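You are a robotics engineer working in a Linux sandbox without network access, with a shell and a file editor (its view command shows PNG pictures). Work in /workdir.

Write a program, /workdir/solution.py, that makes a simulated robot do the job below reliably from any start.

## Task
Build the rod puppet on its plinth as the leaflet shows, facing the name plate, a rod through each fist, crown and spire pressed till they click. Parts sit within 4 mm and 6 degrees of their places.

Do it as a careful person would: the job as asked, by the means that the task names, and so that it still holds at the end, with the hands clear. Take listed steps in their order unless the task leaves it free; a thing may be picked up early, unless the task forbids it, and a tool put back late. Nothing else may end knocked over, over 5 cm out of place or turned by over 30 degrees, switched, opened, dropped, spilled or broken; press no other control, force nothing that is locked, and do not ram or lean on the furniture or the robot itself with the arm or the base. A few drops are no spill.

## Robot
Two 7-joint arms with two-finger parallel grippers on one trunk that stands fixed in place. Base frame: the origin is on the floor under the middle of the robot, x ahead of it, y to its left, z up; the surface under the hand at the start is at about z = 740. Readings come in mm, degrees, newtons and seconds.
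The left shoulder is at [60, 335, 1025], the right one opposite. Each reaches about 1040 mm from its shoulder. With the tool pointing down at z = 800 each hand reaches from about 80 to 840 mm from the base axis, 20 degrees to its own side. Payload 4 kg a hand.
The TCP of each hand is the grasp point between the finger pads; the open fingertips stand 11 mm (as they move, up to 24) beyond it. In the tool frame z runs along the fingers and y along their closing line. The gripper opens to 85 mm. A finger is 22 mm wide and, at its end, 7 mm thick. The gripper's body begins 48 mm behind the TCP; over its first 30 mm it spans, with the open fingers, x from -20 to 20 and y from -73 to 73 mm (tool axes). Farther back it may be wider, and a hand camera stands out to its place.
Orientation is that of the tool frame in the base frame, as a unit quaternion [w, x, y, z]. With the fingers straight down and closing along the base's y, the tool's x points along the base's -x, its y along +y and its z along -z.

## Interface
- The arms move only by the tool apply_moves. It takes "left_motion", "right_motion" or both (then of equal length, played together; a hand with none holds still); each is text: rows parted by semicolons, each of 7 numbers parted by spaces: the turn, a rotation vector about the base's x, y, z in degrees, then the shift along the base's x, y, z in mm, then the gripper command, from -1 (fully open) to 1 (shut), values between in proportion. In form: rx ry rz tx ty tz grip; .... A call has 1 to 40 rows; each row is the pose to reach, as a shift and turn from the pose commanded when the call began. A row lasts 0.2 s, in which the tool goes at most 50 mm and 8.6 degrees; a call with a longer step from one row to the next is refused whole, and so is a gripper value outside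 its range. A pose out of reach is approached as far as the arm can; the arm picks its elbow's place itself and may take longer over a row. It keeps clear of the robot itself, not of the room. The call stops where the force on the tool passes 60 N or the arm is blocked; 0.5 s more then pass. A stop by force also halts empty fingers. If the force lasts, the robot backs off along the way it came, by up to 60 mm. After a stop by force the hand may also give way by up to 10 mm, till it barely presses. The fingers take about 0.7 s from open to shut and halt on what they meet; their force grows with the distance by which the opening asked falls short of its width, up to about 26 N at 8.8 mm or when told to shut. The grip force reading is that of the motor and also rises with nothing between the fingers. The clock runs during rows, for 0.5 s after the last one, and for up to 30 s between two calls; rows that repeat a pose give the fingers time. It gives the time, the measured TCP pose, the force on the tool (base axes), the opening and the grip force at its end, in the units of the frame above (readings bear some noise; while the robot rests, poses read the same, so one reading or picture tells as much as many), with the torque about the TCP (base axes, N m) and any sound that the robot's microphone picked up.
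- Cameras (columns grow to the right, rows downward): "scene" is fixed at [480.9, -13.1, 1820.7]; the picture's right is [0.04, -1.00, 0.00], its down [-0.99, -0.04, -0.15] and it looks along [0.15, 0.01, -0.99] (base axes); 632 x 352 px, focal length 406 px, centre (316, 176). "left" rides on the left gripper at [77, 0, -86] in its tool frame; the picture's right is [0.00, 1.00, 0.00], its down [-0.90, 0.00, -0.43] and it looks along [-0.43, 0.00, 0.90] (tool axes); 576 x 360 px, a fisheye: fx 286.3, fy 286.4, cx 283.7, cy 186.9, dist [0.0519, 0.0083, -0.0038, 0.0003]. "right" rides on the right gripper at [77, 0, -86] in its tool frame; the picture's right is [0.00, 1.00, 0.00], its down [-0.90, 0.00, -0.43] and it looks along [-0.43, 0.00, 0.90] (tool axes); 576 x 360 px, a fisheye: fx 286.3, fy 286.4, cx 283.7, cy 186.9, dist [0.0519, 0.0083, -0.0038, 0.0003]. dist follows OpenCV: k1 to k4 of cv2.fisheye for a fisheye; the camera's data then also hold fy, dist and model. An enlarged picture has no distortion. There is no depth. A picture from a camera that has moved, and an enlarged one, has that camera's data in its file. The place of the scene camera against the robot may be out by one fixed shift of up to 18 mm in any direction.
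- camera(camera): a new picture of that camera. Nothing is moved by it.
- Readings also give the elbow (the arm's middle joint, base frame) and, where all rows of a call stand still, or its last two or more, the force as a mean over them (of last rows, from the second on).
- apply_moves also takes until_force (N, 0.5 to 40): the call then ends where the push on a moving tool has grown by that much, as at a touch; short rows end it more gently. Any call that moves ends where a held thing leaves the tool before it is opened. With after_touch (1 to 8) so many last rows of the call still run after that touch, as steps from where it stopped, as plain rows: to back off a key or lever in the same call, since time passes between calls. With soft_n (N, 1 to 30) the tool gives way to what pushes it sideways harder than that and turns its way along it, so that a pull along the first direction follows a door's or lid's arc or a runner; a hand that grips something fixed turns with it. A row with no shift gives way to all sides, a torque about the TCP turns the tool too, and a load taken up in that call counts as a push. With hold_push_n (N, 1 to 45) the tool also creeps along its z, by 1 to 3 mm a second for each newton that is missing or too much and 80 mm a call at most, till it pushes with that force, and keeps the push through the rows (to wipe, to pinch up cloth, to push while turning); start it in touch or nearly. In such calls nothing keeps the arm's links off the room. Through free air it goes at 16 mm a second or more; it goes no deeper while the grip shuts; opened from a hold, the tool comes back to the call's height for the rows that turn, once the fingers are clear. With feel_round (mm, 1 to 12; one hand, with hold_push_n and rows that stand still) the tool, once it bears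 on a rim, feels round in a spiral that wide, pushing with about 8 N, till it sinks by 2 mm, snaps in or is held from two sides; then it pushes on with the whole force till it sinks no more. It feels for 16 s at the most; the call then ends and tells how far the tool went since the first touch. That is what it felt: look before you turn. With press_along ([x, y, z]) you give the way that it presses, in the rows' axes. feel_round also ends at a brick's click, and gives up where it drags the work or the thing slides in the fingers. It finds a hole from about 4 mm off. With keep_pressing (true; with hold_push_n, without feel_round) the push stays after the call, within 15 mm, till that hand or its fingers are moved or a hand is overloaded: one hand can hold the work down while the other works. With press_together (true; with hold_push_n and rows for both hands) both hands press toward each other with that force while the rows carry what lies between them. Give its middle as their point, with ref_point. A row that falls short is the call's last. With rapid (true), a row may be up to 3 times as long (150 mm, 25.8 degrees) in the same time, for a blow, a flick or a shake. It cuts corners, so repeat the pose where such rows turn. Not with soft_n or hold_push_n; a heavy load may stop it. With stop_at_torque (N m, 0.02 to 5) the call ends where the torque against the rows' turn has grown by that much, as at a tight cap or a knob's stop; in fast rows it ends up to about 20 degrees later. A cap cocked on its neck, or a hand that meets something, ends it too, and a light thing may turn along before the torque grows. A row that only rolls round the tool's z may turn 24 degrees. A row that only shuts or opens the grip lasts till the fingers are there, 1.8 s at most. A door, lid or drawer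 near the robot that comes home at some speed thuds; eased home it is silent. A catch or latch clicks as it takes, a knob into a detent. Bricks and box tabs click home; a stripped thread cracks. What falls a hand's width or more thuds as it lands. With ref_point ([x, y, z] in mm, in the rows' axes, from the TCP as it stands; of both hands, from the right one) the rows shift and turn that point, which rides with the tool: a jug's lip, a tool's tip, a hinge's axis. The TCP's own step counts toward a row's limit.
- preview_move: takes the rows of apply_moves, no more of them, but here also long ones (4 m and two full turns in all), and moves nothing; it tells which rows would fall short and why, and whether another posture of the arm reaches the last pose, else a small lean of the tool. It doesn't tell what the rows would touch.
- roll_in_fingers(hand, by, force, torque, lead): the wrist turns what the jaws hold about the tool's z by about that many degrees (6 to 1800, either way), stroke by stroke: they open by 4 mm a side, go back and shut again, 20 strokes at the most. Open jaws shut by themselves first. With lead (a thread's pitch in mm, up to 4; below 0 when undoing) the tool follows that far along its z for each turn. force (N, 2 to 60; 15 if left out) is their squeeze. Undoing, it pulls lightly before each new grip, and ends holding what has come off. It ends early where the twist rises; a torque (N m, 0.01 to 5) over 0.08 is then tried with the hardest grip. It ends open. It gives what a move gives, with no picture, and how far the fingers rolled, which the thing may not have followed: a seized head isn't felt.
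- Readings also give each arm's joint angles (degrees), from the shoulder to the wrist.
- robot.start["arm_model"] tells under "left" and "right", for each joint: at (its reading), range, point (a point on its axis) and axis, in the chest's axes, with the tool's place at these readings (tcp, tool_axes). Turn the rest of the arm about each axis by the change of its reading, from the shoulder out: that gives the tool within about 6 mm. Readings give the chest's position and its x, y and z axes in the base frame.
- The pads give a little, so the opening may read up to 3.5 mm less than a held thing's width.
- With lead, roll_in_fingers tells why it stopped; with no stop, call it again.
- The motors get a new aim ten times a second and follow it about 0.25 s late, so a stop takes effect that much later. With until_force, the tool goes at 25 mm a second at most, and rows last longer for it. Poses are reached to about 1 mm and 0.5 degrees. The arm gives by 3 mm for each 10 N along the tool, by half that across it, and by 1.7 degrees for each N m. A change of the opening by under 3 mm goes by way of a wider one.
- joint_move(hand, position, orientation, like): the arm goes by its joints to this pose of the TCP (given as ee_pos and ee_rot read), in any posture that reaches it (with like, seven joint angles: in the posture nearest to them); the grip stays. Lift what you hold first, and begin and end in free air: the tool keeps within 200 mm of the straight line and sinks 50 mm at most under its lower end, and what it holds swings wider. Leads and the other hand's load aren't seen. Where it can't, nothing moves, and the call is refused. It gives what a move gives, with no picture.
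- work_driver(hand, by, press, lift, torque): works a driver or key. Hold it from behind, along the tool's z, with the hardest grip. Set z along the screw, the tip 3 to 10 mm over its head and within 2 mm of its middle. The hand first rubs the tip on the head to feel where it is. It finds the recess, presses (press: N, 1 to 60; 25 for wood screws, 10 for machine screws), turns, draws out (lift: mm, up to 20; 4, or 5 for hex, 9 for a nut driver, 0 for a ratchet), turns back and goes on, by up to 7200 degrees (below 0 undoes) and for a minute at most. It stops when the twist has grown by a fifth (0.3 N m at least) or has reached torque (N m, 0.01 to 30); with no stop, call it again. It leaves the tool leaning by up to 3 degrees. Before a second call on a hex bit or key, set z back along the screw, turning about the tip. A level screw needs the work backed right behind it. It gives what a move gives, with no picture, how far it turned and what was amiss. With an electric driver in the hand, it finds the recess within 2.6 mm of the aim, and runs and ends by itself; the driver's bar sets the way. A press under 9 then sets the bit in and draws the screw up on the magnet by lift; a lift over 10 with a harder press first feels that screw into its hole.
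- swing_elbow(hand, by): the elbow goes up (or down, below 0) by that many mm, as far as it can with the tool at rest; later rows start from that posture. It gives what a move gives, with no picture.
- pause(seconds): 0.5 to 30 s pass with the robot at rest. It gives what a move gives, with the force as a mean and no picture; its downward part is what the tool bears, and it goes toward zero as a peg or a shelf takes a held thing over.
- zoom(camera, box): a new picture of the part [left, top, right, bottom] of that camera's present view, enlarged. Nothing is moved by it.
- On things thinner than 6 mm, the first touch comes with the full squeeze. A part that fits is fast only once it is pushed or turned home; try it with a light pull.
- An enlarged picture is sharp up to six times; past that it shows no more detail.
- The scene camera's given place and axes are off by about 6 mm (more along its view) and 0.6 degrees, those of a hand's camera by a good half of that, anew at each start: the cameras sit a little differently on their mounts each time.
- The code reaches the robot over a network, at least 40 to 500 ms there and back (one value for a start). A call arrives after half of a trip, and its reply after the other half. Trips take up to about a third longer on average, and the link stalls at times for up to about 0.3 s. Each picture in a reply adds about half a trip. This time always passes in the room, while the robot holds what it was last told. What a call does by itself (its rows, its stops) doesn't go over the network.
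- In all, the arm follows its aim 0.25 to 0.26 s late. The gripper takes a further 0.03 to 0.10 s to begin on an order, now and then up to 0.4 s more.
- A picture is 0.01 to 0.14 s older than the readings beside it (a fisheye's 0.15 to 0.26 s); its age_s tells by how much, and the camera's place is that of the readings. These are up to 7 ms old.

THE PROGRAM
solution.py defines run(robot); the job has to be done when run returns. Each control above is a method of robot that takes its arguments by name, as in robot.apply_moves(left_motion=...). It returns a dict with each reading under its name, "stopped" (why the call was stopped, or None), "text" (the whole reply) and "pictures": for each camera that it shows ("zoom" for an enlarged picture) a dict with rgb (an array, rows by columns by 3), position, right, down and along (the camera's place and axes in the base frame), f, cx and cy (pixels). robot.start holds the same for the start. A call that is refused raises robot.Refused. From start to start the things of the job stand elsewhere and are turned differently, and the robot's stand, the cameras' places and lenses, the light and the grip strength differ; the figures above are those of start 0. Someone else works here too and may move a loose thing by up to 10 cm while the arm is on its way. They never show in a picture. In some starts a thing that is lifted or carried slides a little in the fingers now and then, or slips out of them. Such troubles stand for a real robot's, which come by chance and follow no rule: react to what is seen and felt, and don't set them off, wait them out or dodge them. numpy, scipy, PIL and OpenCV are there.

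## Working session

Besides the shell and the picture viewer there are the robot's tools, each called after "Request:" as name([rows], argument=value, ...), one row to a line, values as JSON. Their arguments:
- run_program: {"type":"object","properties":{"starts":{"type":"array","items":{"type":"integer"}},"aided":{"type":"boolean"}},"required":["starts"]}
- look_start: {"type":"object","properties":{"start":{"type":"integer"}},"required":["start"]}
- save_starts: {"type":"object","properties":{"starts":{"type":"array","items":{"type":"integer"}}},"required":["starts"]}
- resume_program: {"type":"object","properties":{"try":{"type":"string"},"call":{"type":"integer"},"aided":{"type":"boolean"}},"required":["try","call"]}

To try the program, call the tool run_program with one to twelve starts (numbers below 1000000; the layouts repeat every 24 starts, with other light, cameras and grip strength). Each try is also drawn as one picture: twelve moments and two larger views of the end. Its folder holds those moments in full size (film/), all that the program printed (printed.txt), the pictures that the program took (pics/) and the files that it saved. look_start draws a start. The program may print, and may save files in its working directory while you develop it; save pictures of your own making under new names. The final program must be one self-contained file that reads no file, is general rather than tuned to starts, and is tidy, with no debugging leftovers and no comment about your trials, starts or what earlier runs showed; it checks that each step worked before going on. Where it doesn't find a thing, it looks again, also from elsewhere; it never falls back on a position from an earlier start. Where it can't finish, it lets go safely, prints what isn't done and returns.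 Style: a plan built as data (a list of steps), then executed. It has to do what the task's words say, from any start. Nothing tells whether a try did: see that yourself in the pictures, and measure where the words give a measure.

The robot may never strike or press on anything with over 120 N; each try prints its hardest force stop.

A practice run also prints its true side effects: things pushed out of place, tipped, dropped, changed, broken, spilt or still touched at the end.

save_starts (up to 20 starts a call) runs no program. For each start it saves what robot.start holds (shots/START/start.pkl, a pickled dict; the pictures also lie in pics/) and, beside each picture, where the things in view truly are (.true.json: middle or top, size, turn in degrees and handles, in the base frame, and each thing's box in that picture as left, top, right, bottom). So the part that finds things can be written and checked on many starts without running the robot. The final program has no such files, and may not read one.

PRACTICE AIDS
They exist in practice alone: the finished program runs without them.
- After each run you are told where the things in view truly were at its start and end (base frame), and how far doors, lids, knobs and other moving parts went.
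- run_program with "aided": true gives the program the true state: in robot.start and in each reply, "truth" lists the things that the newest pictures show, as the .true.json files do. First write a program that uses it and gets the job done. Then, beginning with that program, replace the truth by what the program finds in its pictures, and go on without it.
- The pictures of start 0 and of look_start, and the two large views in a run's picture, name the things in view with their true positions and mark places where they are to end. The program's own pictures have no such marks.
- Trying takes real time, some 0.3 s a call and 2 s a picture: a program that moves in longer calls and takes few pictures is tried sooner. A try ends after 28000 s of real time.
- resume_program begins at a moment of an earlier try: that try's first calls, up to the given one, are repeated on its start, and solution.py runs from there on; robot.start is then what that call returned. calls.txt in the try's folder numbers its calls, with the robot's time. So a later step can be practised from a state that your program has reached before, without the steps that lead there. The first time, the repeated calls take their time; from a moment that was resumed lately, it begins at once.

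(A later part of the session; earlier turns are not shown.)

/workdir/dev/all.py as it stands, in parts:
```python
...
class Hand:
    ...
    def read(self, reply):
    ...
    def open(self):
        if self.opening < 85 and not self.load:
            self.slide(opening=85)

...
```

```bash
cd /workdir; awk 'length>120{print FILENAME":"FNR": "$0}' src/*.py; python3 -m pyflakes --version; python3 - <<'E'
import ast,glob,re,collections
s=''.join(open(f).read() for f in sorted(glob.glob('/workdir/src/*.py')));t=ast.parse(s)
words=collections.Counter(re.findall(r'[A-Za-z_]\w*',s))
names=[]
for n in ast.walk(t):
    if isinstance(n,(ast.FunctionDef,ast.ClassDef)): names.append(n.name)
    if isinstance(n,ast.Name) and isinstance(n.ctx,ast.Store): names.append(n.id)
    if isinstance(n,ast.Attribute) and isinstance(n.ctx,ast.Store): names.append(n.attr)
    if isinstance(n,ast.alias): names.append(n.asname or n.name)
    if isinstance(n,ast.arg): names.append(n.arg)
print({n for n in names if words[n]<2})
for f in ast.walk(t):
    if isinstance(f,ast.FunctionDef):
        used={n.id for n in ast.walk(f) if isinstance(n,ast.Name) and isinstance(n.ctx,ast.Load)}
        un=[a.arg for a in f.args.args if a.arg not in used and a.arg!='self']+[n.id for n in ast.walk(f) if isinstance(n,ast.Name) and isinstance(n.ctx,ast.Store) and n.id not in used and n.id!='_']
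        if un: print(f.name,un)
E
```

```text
src/25_models.py:28:                      [(0, 17, 13), (8, 16.7, 12.7), (16, 17.8, 12.8), (23, 22.1, 13.7), (29, 27.4, 14.5), (35, 33.9, 15.1),
src/25_models.py:46:     beyond = np.degrees(np.arctan2(abs(x), -y)) - np.interp(z, [14, 16, 20, 30, 42, 48, 52], [220, 132, 107, 85, 68, 47, -40])
src/25_models.py:50: _skull = stack(CIRCLE, [(0, 9.7), (0.5, 10), (11, 10), (14, 10.2, 12.2, -1.8), (17, 11.1, 14.4, -3), (21, 13.2, 18.4, -1.5),
src/25_models.py:84:                  *(limb([3.9 * k, -58, 7.2], [4.4 * k, 3.7 * abs(k) - 66.5, 9], 2, 1.5, WHITE) for k in (-1.2, -0.4, 0.4, 1.2)),
src/40_vision.py:70:         logs = (table_tone + np.linspace(lit, shaded, 30)) @ [[2 / 3, -1 / 3, -1 / 3], [1 / 3, 1 / 3, -2 / 3], [1, 1, 1]]
src/40_vision.py:72:         misses.append(np.sqrt(abs(np.sum(tones ** 2, 1) + np.min(np.sum(looks ** 2, 1)[:, None] - 2 * looks @ tones.T, 0))))
src/40_vision.py:122:                 rim = self.project(np.array([x, y, z]) + 1.1 * radius * CIRCLE[::4] @ axes_from(ray, [0.6, 0.48, 0.64]).T[:2])
src/40_vision.py:329:             groups.setdefault(next((first for first in groups if norm(first.eye - view.eye) < 2), view), []).append(view)
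src/40_vision.py:385:     return {body: Fit(on_edges / max(length, 1e-9), length, own[body] @ H @ own[body].T, motion(body) @ errors, body.centre)
src/40_vision.py:407:         change = np.linalg.solve(H, prior / sigmas ** 2 + sum(t * J.T @ W @ miss for t, (J, miss, W) in zip(trust, rows)))
src/45_search.py:123:                                 + Z * (TABLE_Z + floor + rise) for floor in (0, TRAY_HEIGHT)[:1 + is_part] for rise in rises])
src/45_search.py:175:                 poses = self.climb(shape, self.guesses(shape, upright, marks, places, votes), UPRIGHT if upright else ANY_WAY)
src/55_hand.py:98:         cost[(bounds_clearance(elbow) < 70) | (elbow[..., 1] * self.chain.outward < 60) | (elbow[..., 2] < 960)] = np.inf
src/55_hand.py:119:                 elif (clearance(spheres[:, :LINKS], self.obstacles).min() > 15 and apart(spheres[:, 6:], TRUNK).min() > 5
src/55_hand.py:143:         poses = self.viewpoints(WORK_AREA + 330 * outward * Y, heading(np.array([-12, 10, -35]) * outward, -52), [440, 520])
src/55_hand.py:186:         ends, rooms = (self.tool, self.chain.forward(goal)[0]), (self.clearance(self.q, self.tool), self.clearance(goal))
src/55_hand.py:274:         return self.slide(pose(wanted[:3, 3] - self.lag, wanted[:3, :3] @ self.tool[:3, :3].T @ self.aim[:3, :3]), **options)
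src/60_scene.py:4: UNSEEN = Shape([block(750, -50, 330, 560, TABLE_Z, 990, WOOD), block(1000, -100, 150, 330, TABLE_Z, 1130, WOOD)], cell=15)
src/60_scene.py:216:         self._find(loose, views, seen_before + homes + [(shape, self.plinth.pose @ seat) for shape, seat in seats_in_use])
src/65_grasps.py:63:             free[rows] = np.minimum(free[rows], clearance(moved(ways[rows, k], gripper(opening)), bodies, 10.0, bounded))
src/95_work.py:11: TRAY_MOVES = np.array(list(itertools.product((0, -25, -50, -75, -100, -125, 25), (0, -30, 30, -60, 60), (0, -14, 14, -28, 28))))
src/95_work.py:159:             cost = 7 * likeness(focus - eye, focus - now[:3, 3]) if rival is None else 3.5 * likeness(focus - eye, focus - rival)
src/95_work.py:189:             if hand.slide(shifted(way[3], -hand.lag), step=2, until_force=5)["stopped"] or gap(hand.tool, way[3])[0] < 1.2:
src/95_work.py:247:             onward = {hand: own[rows] + np.minimum(self.placings(step, hand, tools, widths)[1].min(1), 2 * HANDOVER_COST)
src/95_work.py:251:                 move, cost = shifted(turned(np.eye(4), Z * turn, tray.centre), [x, y, 0]), math.hypot(x, y) / 25 + abs(turn) / 14
src/95_work.py:254:                     cost += self.varied(min(np.min(pick_ways(hand, after[part], LIFT, tools, widths, list(after.values()))[1]
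src/95_work.py:274:         there, back = (np.stack([backed(T, [BACK_OFF])[:, 0], T, U], 1) for T, U in itertools.permutations([tray.pose @ tools, target @ tools]))
src/95_work.py:275:         costs = {hand: self.varied(own) + way_costs(hand, there, [0], [0, 8, 20, 40, BACK_OFF], widths, self.others(tray))
src/95_work.py:276:                  + way_costs(hand, back, [0], [0, 8, 20, 40, BACK_OFF], widths, self.others(*cargo)) for hand in self.hands}
src/95_work.py:329:         pointings = heading(-giver.chain.outward * np.array([[20], [45], [70], [95]]), [10, -15, -40, -65]).reshape(-1, 1, 3)
src/95_work.py:331:         gives = backed(pose(np.reshape(MEETING_SPOTS, (-1, 1, 3)), turns.reshape(-1, 3, 3)).reshape(-1, 4, 4), [0, BACK_OFF])
src/95_work.py:335:         totals = np.array([taker.efforts(ways)[0].min(1) for ways in takes]) + costs + self.varied(np.zeros((len(takes), 1)))
src/95_work.py:422:                                                 np.vstack([box_round(p, 32, 70) for p in (gate, place(part.pose, step.tip))]))]
src/95_work.py:541:         sights += [(self.bodies[name], place(self.seat(step), step.tip + rise * Z)) for name, rise in step.through.items()]
src/95_work.py:542:         self.watch(hand.other, sights, spheres[:, :len(hand.spheres(loaded=False))], (ways[best, 0] @ hand.camera.mount)[:3, 3])
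set()
python3.13: No module named pyflakes
```

```bash
cd /workdir; cat src/10_geom.py src/20_shapes.py src/25_models.py
```

```text
# ---------------------------------------------------------------------------------------- geometry

X, Y, Z = np.eye(3)
norm = np.linalg.norm


def unit(v):
    v = np.asarray(v, float)
    return v / np.sqrt(np.einsum("...i,...i->...", v, v) + 1e-24)[..., None]


def rot(vector):
    """Rotation matrices of rotation vectors."""
    return Rotation.from_rotvec(vector, degrees=True).as_matrix()


def rotvec(matrix):
    return Rotation.from_matrix(matrix).as_rotvec(degrees=True)


def pose(position=(0, 0, 0), rotation=np.eye(3)):
    position, rotation = np.asarray(position, float), np.asarray(rotation, float)
    T = np.zeros(np.broadcast_shapes(position.shape[:-1], rotation.shape[:-2]) + (4, 4))
    T[..., :3, :3], T[..., :3, 3], T[..., 3, 3] = rotation, position, 1
    return T


def inv(T):
    back = np.swapaxes(T[..., :3, :3], -1, -2)
    return pose(-(back @ T[..., :3, 3:])[..., 0], back)


def place(T, points):
    """Points of a frame in the outer frame; a stack of poses gives a stack of results."""
    points = np.asarray(points, float)
    shift = T[..., :3, 3] if points.ndim == 1 else T[..., None, :3, 3]
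    return points @ np.swapaxes(T[..., :3, :3], -1, -2) + shift


def shifted(T, by):
    return pose(T[..., :3, 3] + by, T[..., :3, :3])


def turned(T, vector, about):
    """The pose turned by a rotation vector about a point."""
    R = rot(vector)
    return pose(about - R @ about, R) @ T


def axes_from(z, y):
    """Rotations with this z axis and a y axis as near to y as can be."""
    z = unit(z)
    x = unit(np.cross(y, z))
    return np.stack([x, np.cross(z, x), z * np.ones_like(x)], -1)


def swing(a, b):
    """The shortest rotation vector that turns direction a into direction b."""
    across = np.cross(a, b)
    if norm(across) < 1e-9:
        across = 1e-9 * np.cross(a, [0.6, 0.48, 0.64])
    return across / norm(across) * math.degrees(math.atan2(norm(across), np.dot(a, b)))


def angle(a, b):
    return np.degrees(np.arccos(np.clip(np.sum(unit(a) * unit(b), -1), -1, 1)))


def heading(azimuth, elevation=0.0):
    a, e = np.radians(azimuth), np.radians(elevation)
    return np.stack(np.broadcast_arrays(np.cos(e) * np.cos(a), np.cos(e) * np.sin(a), np.sin(e)), -1)


def between(A, B, shares):
    """Poses on the straight way from A to B."""
    shares = np.asarray(shares, float)[:, None]
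    turn = rot(shares * rotvec(B[:3, :3] @ A[:3, :3].T))
    return pose(A[:3, 3] + shares * (B[:3, 3] - A[:3, 3]), turn @ A[:3, :3])


def gap(A, B):
    """Distance and angle between two poses."""
    return norm(A[:3, 3] - B[:3, 3]), norm(rotvec(A[:3, :3] @ B[:3, :3].T))


# ------------------------------------------------------------------------------- models of the things

TABLE_Z = 740.0
BLUE, WOOD, RED, GOLD, GREEN, WHITE, BLACK, BROWN, CANE, SEEN = (1 << i for i in range(10))

_angles = np.linspace(0, 2 * np.pi, 48, endpoint=False)
CIRCLE = np.stack([np.cos(_angles), np.sin(_angles)], 1)
SQUARE = np.array([[1, 1], [-1, 1], [-1, -1], [1, -1.0]])


def stack(section, levels, colour, at=np.eye(4)):
    """A solid of scaled copies of a section.  A level is (z, half width[, half depth[, y]]).  The colour
    is one for all, one for each band between levels, or a function of x, y and z."""
    levels = np.array([(*level, level[-1], 0)[:4] if len(level) == 2 else (*level, 0)[:4] for level in levels], float)
    levels = np.vstack([levels[0] * [1, 0, 0, 1], levels, levels[-1] * [1, 0, 0, 1]])
    rings = levels[:, None, :1] * Z + levels[:, None, 3:] * Y + (section * levels[:, None, 1:3]) @ [X, Y]
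    if callable(colour):
        return place(at, rings), colour(*np.moveaxis(rings[:-1] + rings[1:], -1, 0) / 2)
    bands = np.pad(np.broadcast_to(colour, len(levels) - 3), 1, "edge")
    return place(at, rings), np.repeat(bands[:, None], len(section), 1)


def lathe(levels, colour, x=0.0, y=0.0):
    return stack(CIRCLE, levels, colour, pose([x, y, 0]))


def block(x, y, half_x, half_y, bottom, top, colour):
    return stack(SQUARE, [(bottom, half_x, half_y), (top, half_x, half_y)], colour, pose([x, y, 0]))


def limb(a, b, radius_a, radius_b, colour):
    """A tapered rod with round ends."""
    a, b = np.array(a, float), np.array(b, float)
    arc = np.radians([80, 60, 40, 20, 0])
    levels = [(-radius_a * np.sin(t), radius_a * np.cos(t)) for t in arc]
    levels += [(norm(b - a) + radius_b * np.sin(t), radius_b * np.cos(t)) for t in arc[::-1]]
    return stack(CIRCLE[::2], levels, colour, pose(a, rot(swing(Z, unit(b - a)))))


def flat_below(solid):
    return np.maximum(solid[0], [-np.inf, -np.inf, 0]), solid[1]


def drum(bottom, top, radius, fillet):
    """Levels of a cylinder with rounded rims."""
    arc = np.radians([0, 30, 60, 90])
    return ([(bottom + fillet * (1 - np.cos(t)), radius - fillet * (1 - np.sin(t))) for t in arc]
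            + [(top - fillet * (1 - np.cos(t)), radius - fillet * (1 - np.sin(t))) for t in arc[::-1]])


def tenon(half_x, half_y, length, colour=WOOD):
    return stack(SQUARE, [(-length, half_x - 1, half_y - 1), (2 - length, half_x, half_y), (1, half_x, half_y)], colour)


def hole(section, x, y, z, half_x, half_y=None, facing=1):
    """The rim of a hole in a level face that looks up (1) or down (-1)."""
    rim = np.c_[section * [half_x, half_y or half_x] + [x, y], np.full(len(section), z)]
    return np.vstack([rim, rim[:1]]), np.tile(facing * Z, (len(rim), 1))


def paint(solid, spots):
    """A painted line on an upright solid of round section, through spots given as (degrees from its front, z)."""
    rings = solid[0][1:-1]
    spots = np.vstack([np.linspace(a, b, 4, endpoint=False) for a, b in zip(spots, spots[1:])] + [spots[-1]])
    cells = [np.interp(spots[:, 1], rings[:, 0, 2], np.arange(len(rings))), (spots[:, 0] - 90) / 7.5]
    line = np.stack([ndimage.map_coordinates(rings[..., k], cells, order=1, mode="grid-wrap") for k in range(3)], 1)
    return line, unit(line[1:] * [1, 1, 0])


class Shape:
    """A rigid thing's edges, coloured surface and distance field, in its own frame."""

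    def __init__(self, solids, lines=(), cell=1.0):
        self.solids, self.lines, self.cell = solids, lines, cell
        corners = np.vstack([rings.reshape(-1, 3) for rings, _ in solids])
        self.low, self.high = corners.min(0), corners.max(0)
        self.centre = (self.low + self.high) / 2
        self.radius = norm(corners - self.centre, axis=1).max()
        self.bulk = ConvexHull(corners).area
        self.round = all(np.ptp(norm(rings[..., :2], axis=-1), axis=1).max() < 1e-6 and rings.shape[1] > 4
                         for rings, _ in solids)
        self.landmarks = np.outer([self.low[2], self.high[2]], Z) if self.round else corners[::len(corners) // 11]

    @staticmethod
    def _faces(rings):
        after = np.roll(rings, -1, 1)
        return np.cross(after[1:] - rings[:-1], rings[1:] - after[:-1]) / 2

    @cached_property
    def edges(self):
        """Short pieces of edge: middle, run, the normals of both faces, whether it shows as a line
        inside the outline, and its colour."""
        found = []

        def add(a, b, n1, n2, colour, painted):
            colour, painted = (np.broadcast_to(v, a.shape[:-1]).ravel() for v in (colour, painted))
            a, b, n1, n2 = (v.reshape(-1, 3) for v in (a, b, n1, n2))
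            bend = np.sum(n1 * n2, 1)
            keep = ((bend < 0.9999) | painted) & (norm(b - a, axis=1) > 1e-3)
            found.append(np.c_[a, b, n1, n2, (bend < 0.72) | painted, colour][keep])

        for rings, colours in self.solids:
            normals = unit(self._faces(rings))
            add(rings[1:-1], np.roll(rings, -1, 1)[1:-1], normals[:-1], normals[1:],
                colours[:-1] | colours[1:], (colours[:-1] & colours[1:] == 0).all(1, keepdims=True))
            add(rings[:-1], rings[1:], np.roll(normals, 1, 1), normals, colours, False)
        for line, normals in self.lines:
            add(line[:-1], line[1:], normals, normals, 0, True)
        found = np.vstack(found)
        counts = np.ceil(norm(found[:, 3:6] - found[:, :3], axis=1) / self.cell).astype(int)
        share = np.concatenate([(np.arange(n) + 0.5) for n in counts])[:, None]
        found = np.repeat(found, counts, 0)
        run = (found[:, 3:6] - found[:, :3]) / np.repeat(counts, counts)[:, None]
        return (found[:, :3] + share * run, run, found[:, 6:9], found[:, 9:12],
                found[:, 12] > 0, found[:, 13].astype(int))

    @cached_property
    def _skin(self):
        """Random points, normals and colours, evenly and densely spread over every solid."""
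        rng, rows = np.random.default_rng(0), []
        for rings, colours in self.solids:
            faces = self._faces(rings)
            area = norm(faces, axis=-1)
            picks = rng.choice(area.size, int(area.sum() * 9 / self.cell ** 2), p=area.ravel() / area.sum())
            i, j = np.divmod(picks, area.shape[1])
            k = (j + 1) % area.shape[1]
            w0, w1 = (norm(rings[n, k] - rings[n, j], axis=1) for n in (i, i + 1))
            r, s = rng.random((2, len(i)))
            t = (r * (w0 + w1) / (w0 + np.sqrt(w0 ** 2 + r * (w1 ** 2 - w0 ** 2))))[:, None]
            near, far = ((1 - s[:, None]) * rings[n, j] + s[:, None] * rings[n, k] for n in (i, i + 1))
            rows.append(np.c_[(1 - t) * near + t * far, unit(faces[i, j]), colours[i, j]])
        return rng.permutation(np.vstack(rows))

    @cached_property
    def _field(self):
        origin = self.low - 12 * self.cell
        size = np.ceil((self.high - origin) / self.cell).astype(int) + 13
        points = self._skin[:, :3]
        cells = tuple(np.rint((points - origin) / self.cell).astype(int).T)
        owner = np.full(size, -1, np.int32)
        owner[cells] = np.arange(len(points))
        nearest = owner[tuple(ndimage.distance_transform_edt(owner < 0, return_distances=False, return_indices=True))]
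        grid = origin + self.cell * np.moveaxis(np.indices(size), 0, -1)
        distance = norm(grid - points[nearest], axis=-1)
        distance[owner >= 0] = 0
        inside = ndimage.binary_erosion(ndimage.binary_fill_holes(owner >= 0), np.ones((3, 3, 3)))
        return origin, np.where(inside, -distance - self.cell, distance).astype(np.float32)

    def distance(self, points):
        """Distance of points from the surface; negative inside."""
        origin, values = self._field
        cells = np.clip(np.rint((points - origin) / self.cell), 0, np.array(values.shape) - 1).astype(int)
        near = values[cells[..., 0], cells[..., 1], cells[..., 2]]
        beyond = norm(points - origin - cells * self.cell, axis=-1)
        return np.where(beyond > self.cell, np.hypot(near, beyond) + 0.3 * np.minimum(near, beyond), near)

    @cached_property
    def surface(self):
        """Points, normals and colours of the outer surface, in random order."""
        skin = self._skin[:20000]
        skin = skin[self.distance(skin[:, :3]) > -0.5]
        return skin[:, :3], skin[:, 3:6], skin[:, 6].astype(int)

    @cached_property
    def cloud(self):
        """Surface points about 4 mm apart."""
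        points = self.surface[0]
        return points[np.unique(np.rint(points / (4 * self.cell)), axis=0, return_index=True)[1]]


# The puppet's frame has its origin on the plinth at the centre hole and its back towards +y.  A part's
# origin is where it rests on the part below: the foot of its bore or the root of its tenon.

SHOULDER, ELBOW, FIST = np.array([28, 0, 53.2]), np.array([44, 0, -30.0]), np.array([0, -50, 0.0])
WING_SLOT = np.array([0, 30, 39.8])
TRAY_HEIGHT = 20.0

PLINTH_HOLES = np.array([(0, 0, 0, 5.4), (72, -50, 0, 3.5), (-72, -50, 0, 3.5)])
PLINTH = Shape([block(0, -14, 98, 66, -30, 0, BROWN), block(0, -80, 28, 0.4, -23.5, -6.5, GOLD | CANE | BLACK)],
               [hole(CIRCLE, *row) for row in PLINTH_HOLES], cell=2)

CENTRE_ROD = Shape([lathe([(0, 3.4), (3, 4.9), (221, 4.9), (224, 3.4)], CANE)])

HAND_ROD = Shape([lathe([(0, 1.5), (3, 3), (179, 3)], CANE),
                  lathe([(177.3, 4.2), (179.2, 6.5), (196.7, 6.5), (201, 3)], RED)])

SKIRT = Shape([lathe([(0, 33), (2, 34), (30, 29.5), (93, 20.1), (95, 19.3)], WHITE | WOOD | CANE | BROWN)],
              [hole(CIRCLE, 0, 0, 95, 5.6), hole(CIRCLE, 0, 0, 0, 5.6, facing=-1)])

BELT = Shape([lathe([(0, 19.1), (2, 21.1), (12, 21.1), (14, 19.1)], RED)],
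             [hole(CIRCLE, 0, 0, 14, 5.4), hole(CIRCLE, 0, 0, 0, 5.4, facing=-1)])

COLLAR = Shape([lathe([(0, 16.2), (0.7, 16.8), (8, 16.8), (11, 13)], GOLD)],
               [hole(CIRCLE, 0, 0, 11, 5.4), hole(CIRCLE, 0, 0, 0, 5.4, facing=-1)])

TORSO = Shape([stack(np.sign(CIRCLE) * abs(CIRCLE) ** 0.82,
                     [(0, 17, 13), (8, 16.7, 12.7), (16, 17.8, 12.8), (23, 22.1, 13.7), (29, 27.4, 14.5), (35, 33.9, 15.1),
                      (42, 37.6, 15.3), (48, 37.8, 14.4), (52.5, 37.1, 13.2), (SHOULDER[2], 36.5, 12.6)],
                     lambda x, y, z: np.where((y < 0) & (z - 2 * abs(x) > 22), GREEN | WHITE | GOLD, GREEN)),
               lathe([(52, 13), (59.3, 13), (60, 12.5)], GREEN | WHITE),
               block(0, 23.5, 10, 13.5, 22, WING_SLOT[2], GREEN)],
              [hole(CIRCLE, 0, 0, 60, 5.4), hole(CIRCLE, 0, 0, 0, 5.4, facing=-1), hole(SQUARE, *WING_SLOT, 6.5, 3.2),
               hole(SQUARE, *SHOULDER, 3.4), hole(SQUARE, *SHOULDER * [-1, 1, 1], 3.4)])

_wing_half = np.array([(13.4, 0), (20.6, 4), (29.3, 11), (35.2, 19), (40.7, 29), (44.3, 39), (45.1, 49), (43.5, 52.3),
                       (41.3, 53.3), (36, 54), (33.4, 58.4), (32.7, 63), (31, 68), (29, 68.9), (24, 68), (16.5, 73),
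                       (13.3, 78), (6.7, 86)])
WING = Shape([stack(np.vstack([_wing_half, [0, 92.3], _wing_half[::-1] * [-1, 1]]) - [0, 40],
                    [(-4, 0.975), (-3.7, 0.993), (-2.9, 1), (2.9, 1), (3.7, 0.993), (4, 0.975)],
                    [GOLD | RED | GREEN] + [GOLD] * 3 + [GOLD | RED | GREEN], pose([0, 0, 40], rot(X * 90))),
              tenon(6, 2.5, 14)])


def _hair(x, y, z):
    beyond = np.degrees(np.arctan2(abs(x), -y)) - np.interp(z, [14, 16, 20, 30, 42, 48, 52], [220, 132, 107, 85, 68, 47, -40])
    return np.where(beyond > -8, BLACK, 0) | np.where((beyond < 8) | (z > 56.5), WHITE, 0)


_skull = stack(CIRCLE, [(0, 9.7), (0.5, 10), (11, 10), (14, 10.2, 12.2, -1.8), (17, 11.1, 14.4, -3), (21, 13.2, 18.4, -1.5),
                        (27, 16, 20.3, 0.8), (34, 17.8, 20.2, 2), (41, 18.2, 19.9, 1), (48, 17.8, 18.9, 0.5),
                        (53, 16.3, 17.5, 0.3), (56, 14.8, 16, 0.1)], _hair)
_features = [[(0, 50.2), (25, 48.5), (47, 48), (60, 45.5), (68, 41), (72, 33), (76, 30)],
             [(102, 27), (107, 20), (132, 16), (180, 15)],
             [(11, 36), (21, 38.3), (32, 39.4), (57, 39.6), (42, 36.3), (27, 35.2), (11, 36)],
             [(0, 22.8), (15, 23), (36, 22.4), (28, 20), (15, 18.6), (0, 18.4)]]
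HEAD = Shape([_skull,
              limb([0, -17.8, 37], [0, -24.9, 27.2], 2, 2.4, WHITE),
              *(limb([x, 3.3, 33], [x, 3.3, 26.8], 3, 3, BLACK | GOLD) for x in (-16.6, 16.6)),
              lathe([(55, 4.5), (64, 4.5), (66, 3.2)], WOOD)],
             [hole(CIRCLE, 0, 0, 0, 5.3, facing=-1),
              *(paint(_skull, np.multiply(line, [side, 1])) for side in (-1, 1) for line in _features)])

CROWN = Shape([lathe([(0, 18.5), (1.5, 21), (7, 21), (9.2, 19), (16, 19.4), (22, 18), (27, 13.5), (30, 8.5)],
                     [GOLD] + [GOLD | RED] * 5 + [GOLD]),
               lathe([(29, 3.5), (37, 3.5), (39, 2.3)], WOOD)],
              [hole(CIRCLE, 0, 0, 0, 4.8, facing=-1)])

SPIRE = Shape([lathe([(0, 9), (10, 9), (12.5, 6.4), (17, 7.4), (24, 4.3), (32, 1.1)], RED)])

UPPER_ARM = Shape([flat_below(limb([0, 0, 4.8], [17.2, 0, 4.4], 7.8, 7, GREEN)),
                   limb([17.2, 0, 4.4], [21.7, 0, -11], 7, 6.2, GREEN),
                   lathe(drum(-17, -11, 7.7, 1), GOLD, x=22.3),
                   limb([23.2, 0, -17], [28.1, 0, -37.7], 6, 6.1, WHITE),
                   limb([28.1, 0, -37.7], [38, 0, -37.7], 6.1, 5.4, WHITE),
                   lathe(drum(ELBOW[2] - 15, ELBOW[2], 8.5, 1.3), WHITE, x=ELBOW[0]),
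                   tenon(3, 3, 14)],
                  [hole(SQUARE, *ELBOW, 3.4), hole(SQUARE, *ELBOW - 15 * Z, 3.4, facing=-1)])

FOREARM = Shape([lathe(drum(0, 13, 8, 2), WHITE),
                 limb([0, -2, 6.5], [0, -40, 6.5], 6.3, 4.7, WHITE),
                 stack(CIRCLE, drum(33, 38.7, 6.2, 1), GOLD, pose([0, 0, 6.5], rot(X * 90))),
                 lathe(drum(1.5, 11.5, 9, 2.3), WHITE, y=FIST[1]),
                 *(limb([3.9 * k, -58, 7.2], [4.4 * k, 3.7 * abs(k) - 66.5, 9], 2, 1.5, WHITE) for k in (-1.2, -0.4, 0.4, 1.2)),
                 tenon(3, 3, 14)],
                [hole(CIRCLE, *FIST + 11.5 * Z, 5.2), hole(CIRCLE, *FIST + 1.5 * Z, 5.2, facing=-1)])

BODY_TRAY = Shape([block(0, 0, 115, 70, 0, TRAY_HEIGHT, WOOD),
                   lathe([(19, 13), (62, 13), (62, 5.6), (TRAY_HEIGHT, 5.6)], WOOD, 85, 42)], cell=2)

LIMB_TRAY = Shape([block(0, 0, 115, 85, 0, TRAY_HEIGHT, WOOD),
                   *(lathe([(19, 10), (59, 10), (59, 3.6), (TRAY_HEIGHT, 3.6)], WOOD, x, 62) for x in (-85, -20)),
                   *(stack(SQUARE, [(19, 7), (top, 7), (top, 3.5), (top - 15, 3.5)], WOOD, pose([x, y, 0]))
                     for x, y, top in ((-85, 0, 37.5), (-25, 0, 37.5), (38, 45, 72), (38, -35, 72)))], cell=1.5)

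LEAFLET = Shape([stack(np.array([(0, 0), (210, 0), (150, 263), (0, 6.0)]), [(-210, 1), (210, 1)], WHITE,
                       pose(rotation=np.stack([Y, Z, X], 1)))], cell=5)

# The places for the parts on their trays.
HOMES = {CENTRE_ROD: (BODY_TRAY, [(85, 42, 20)]), TORSO: (BODY_TRAY, [(-61, -37, 20)]),
         WING: (BODY_TRAY, [(-65, 42, 20)]), HEAD: (BODY_TRAY, [(44, -38, 20)]),
         HAND_ROD: (LIMB_TRAY, [(-85, 62, 20), (-20, 62, 20)]),
         FOREARM: (LIMB_TRAY, [(-85, 0, 37.5), (-25, 0, 37.5)]),
         UPPER_ARM: (LIMB_TRAY, [(38, 45, 72), (38, -35, 72)])}
```

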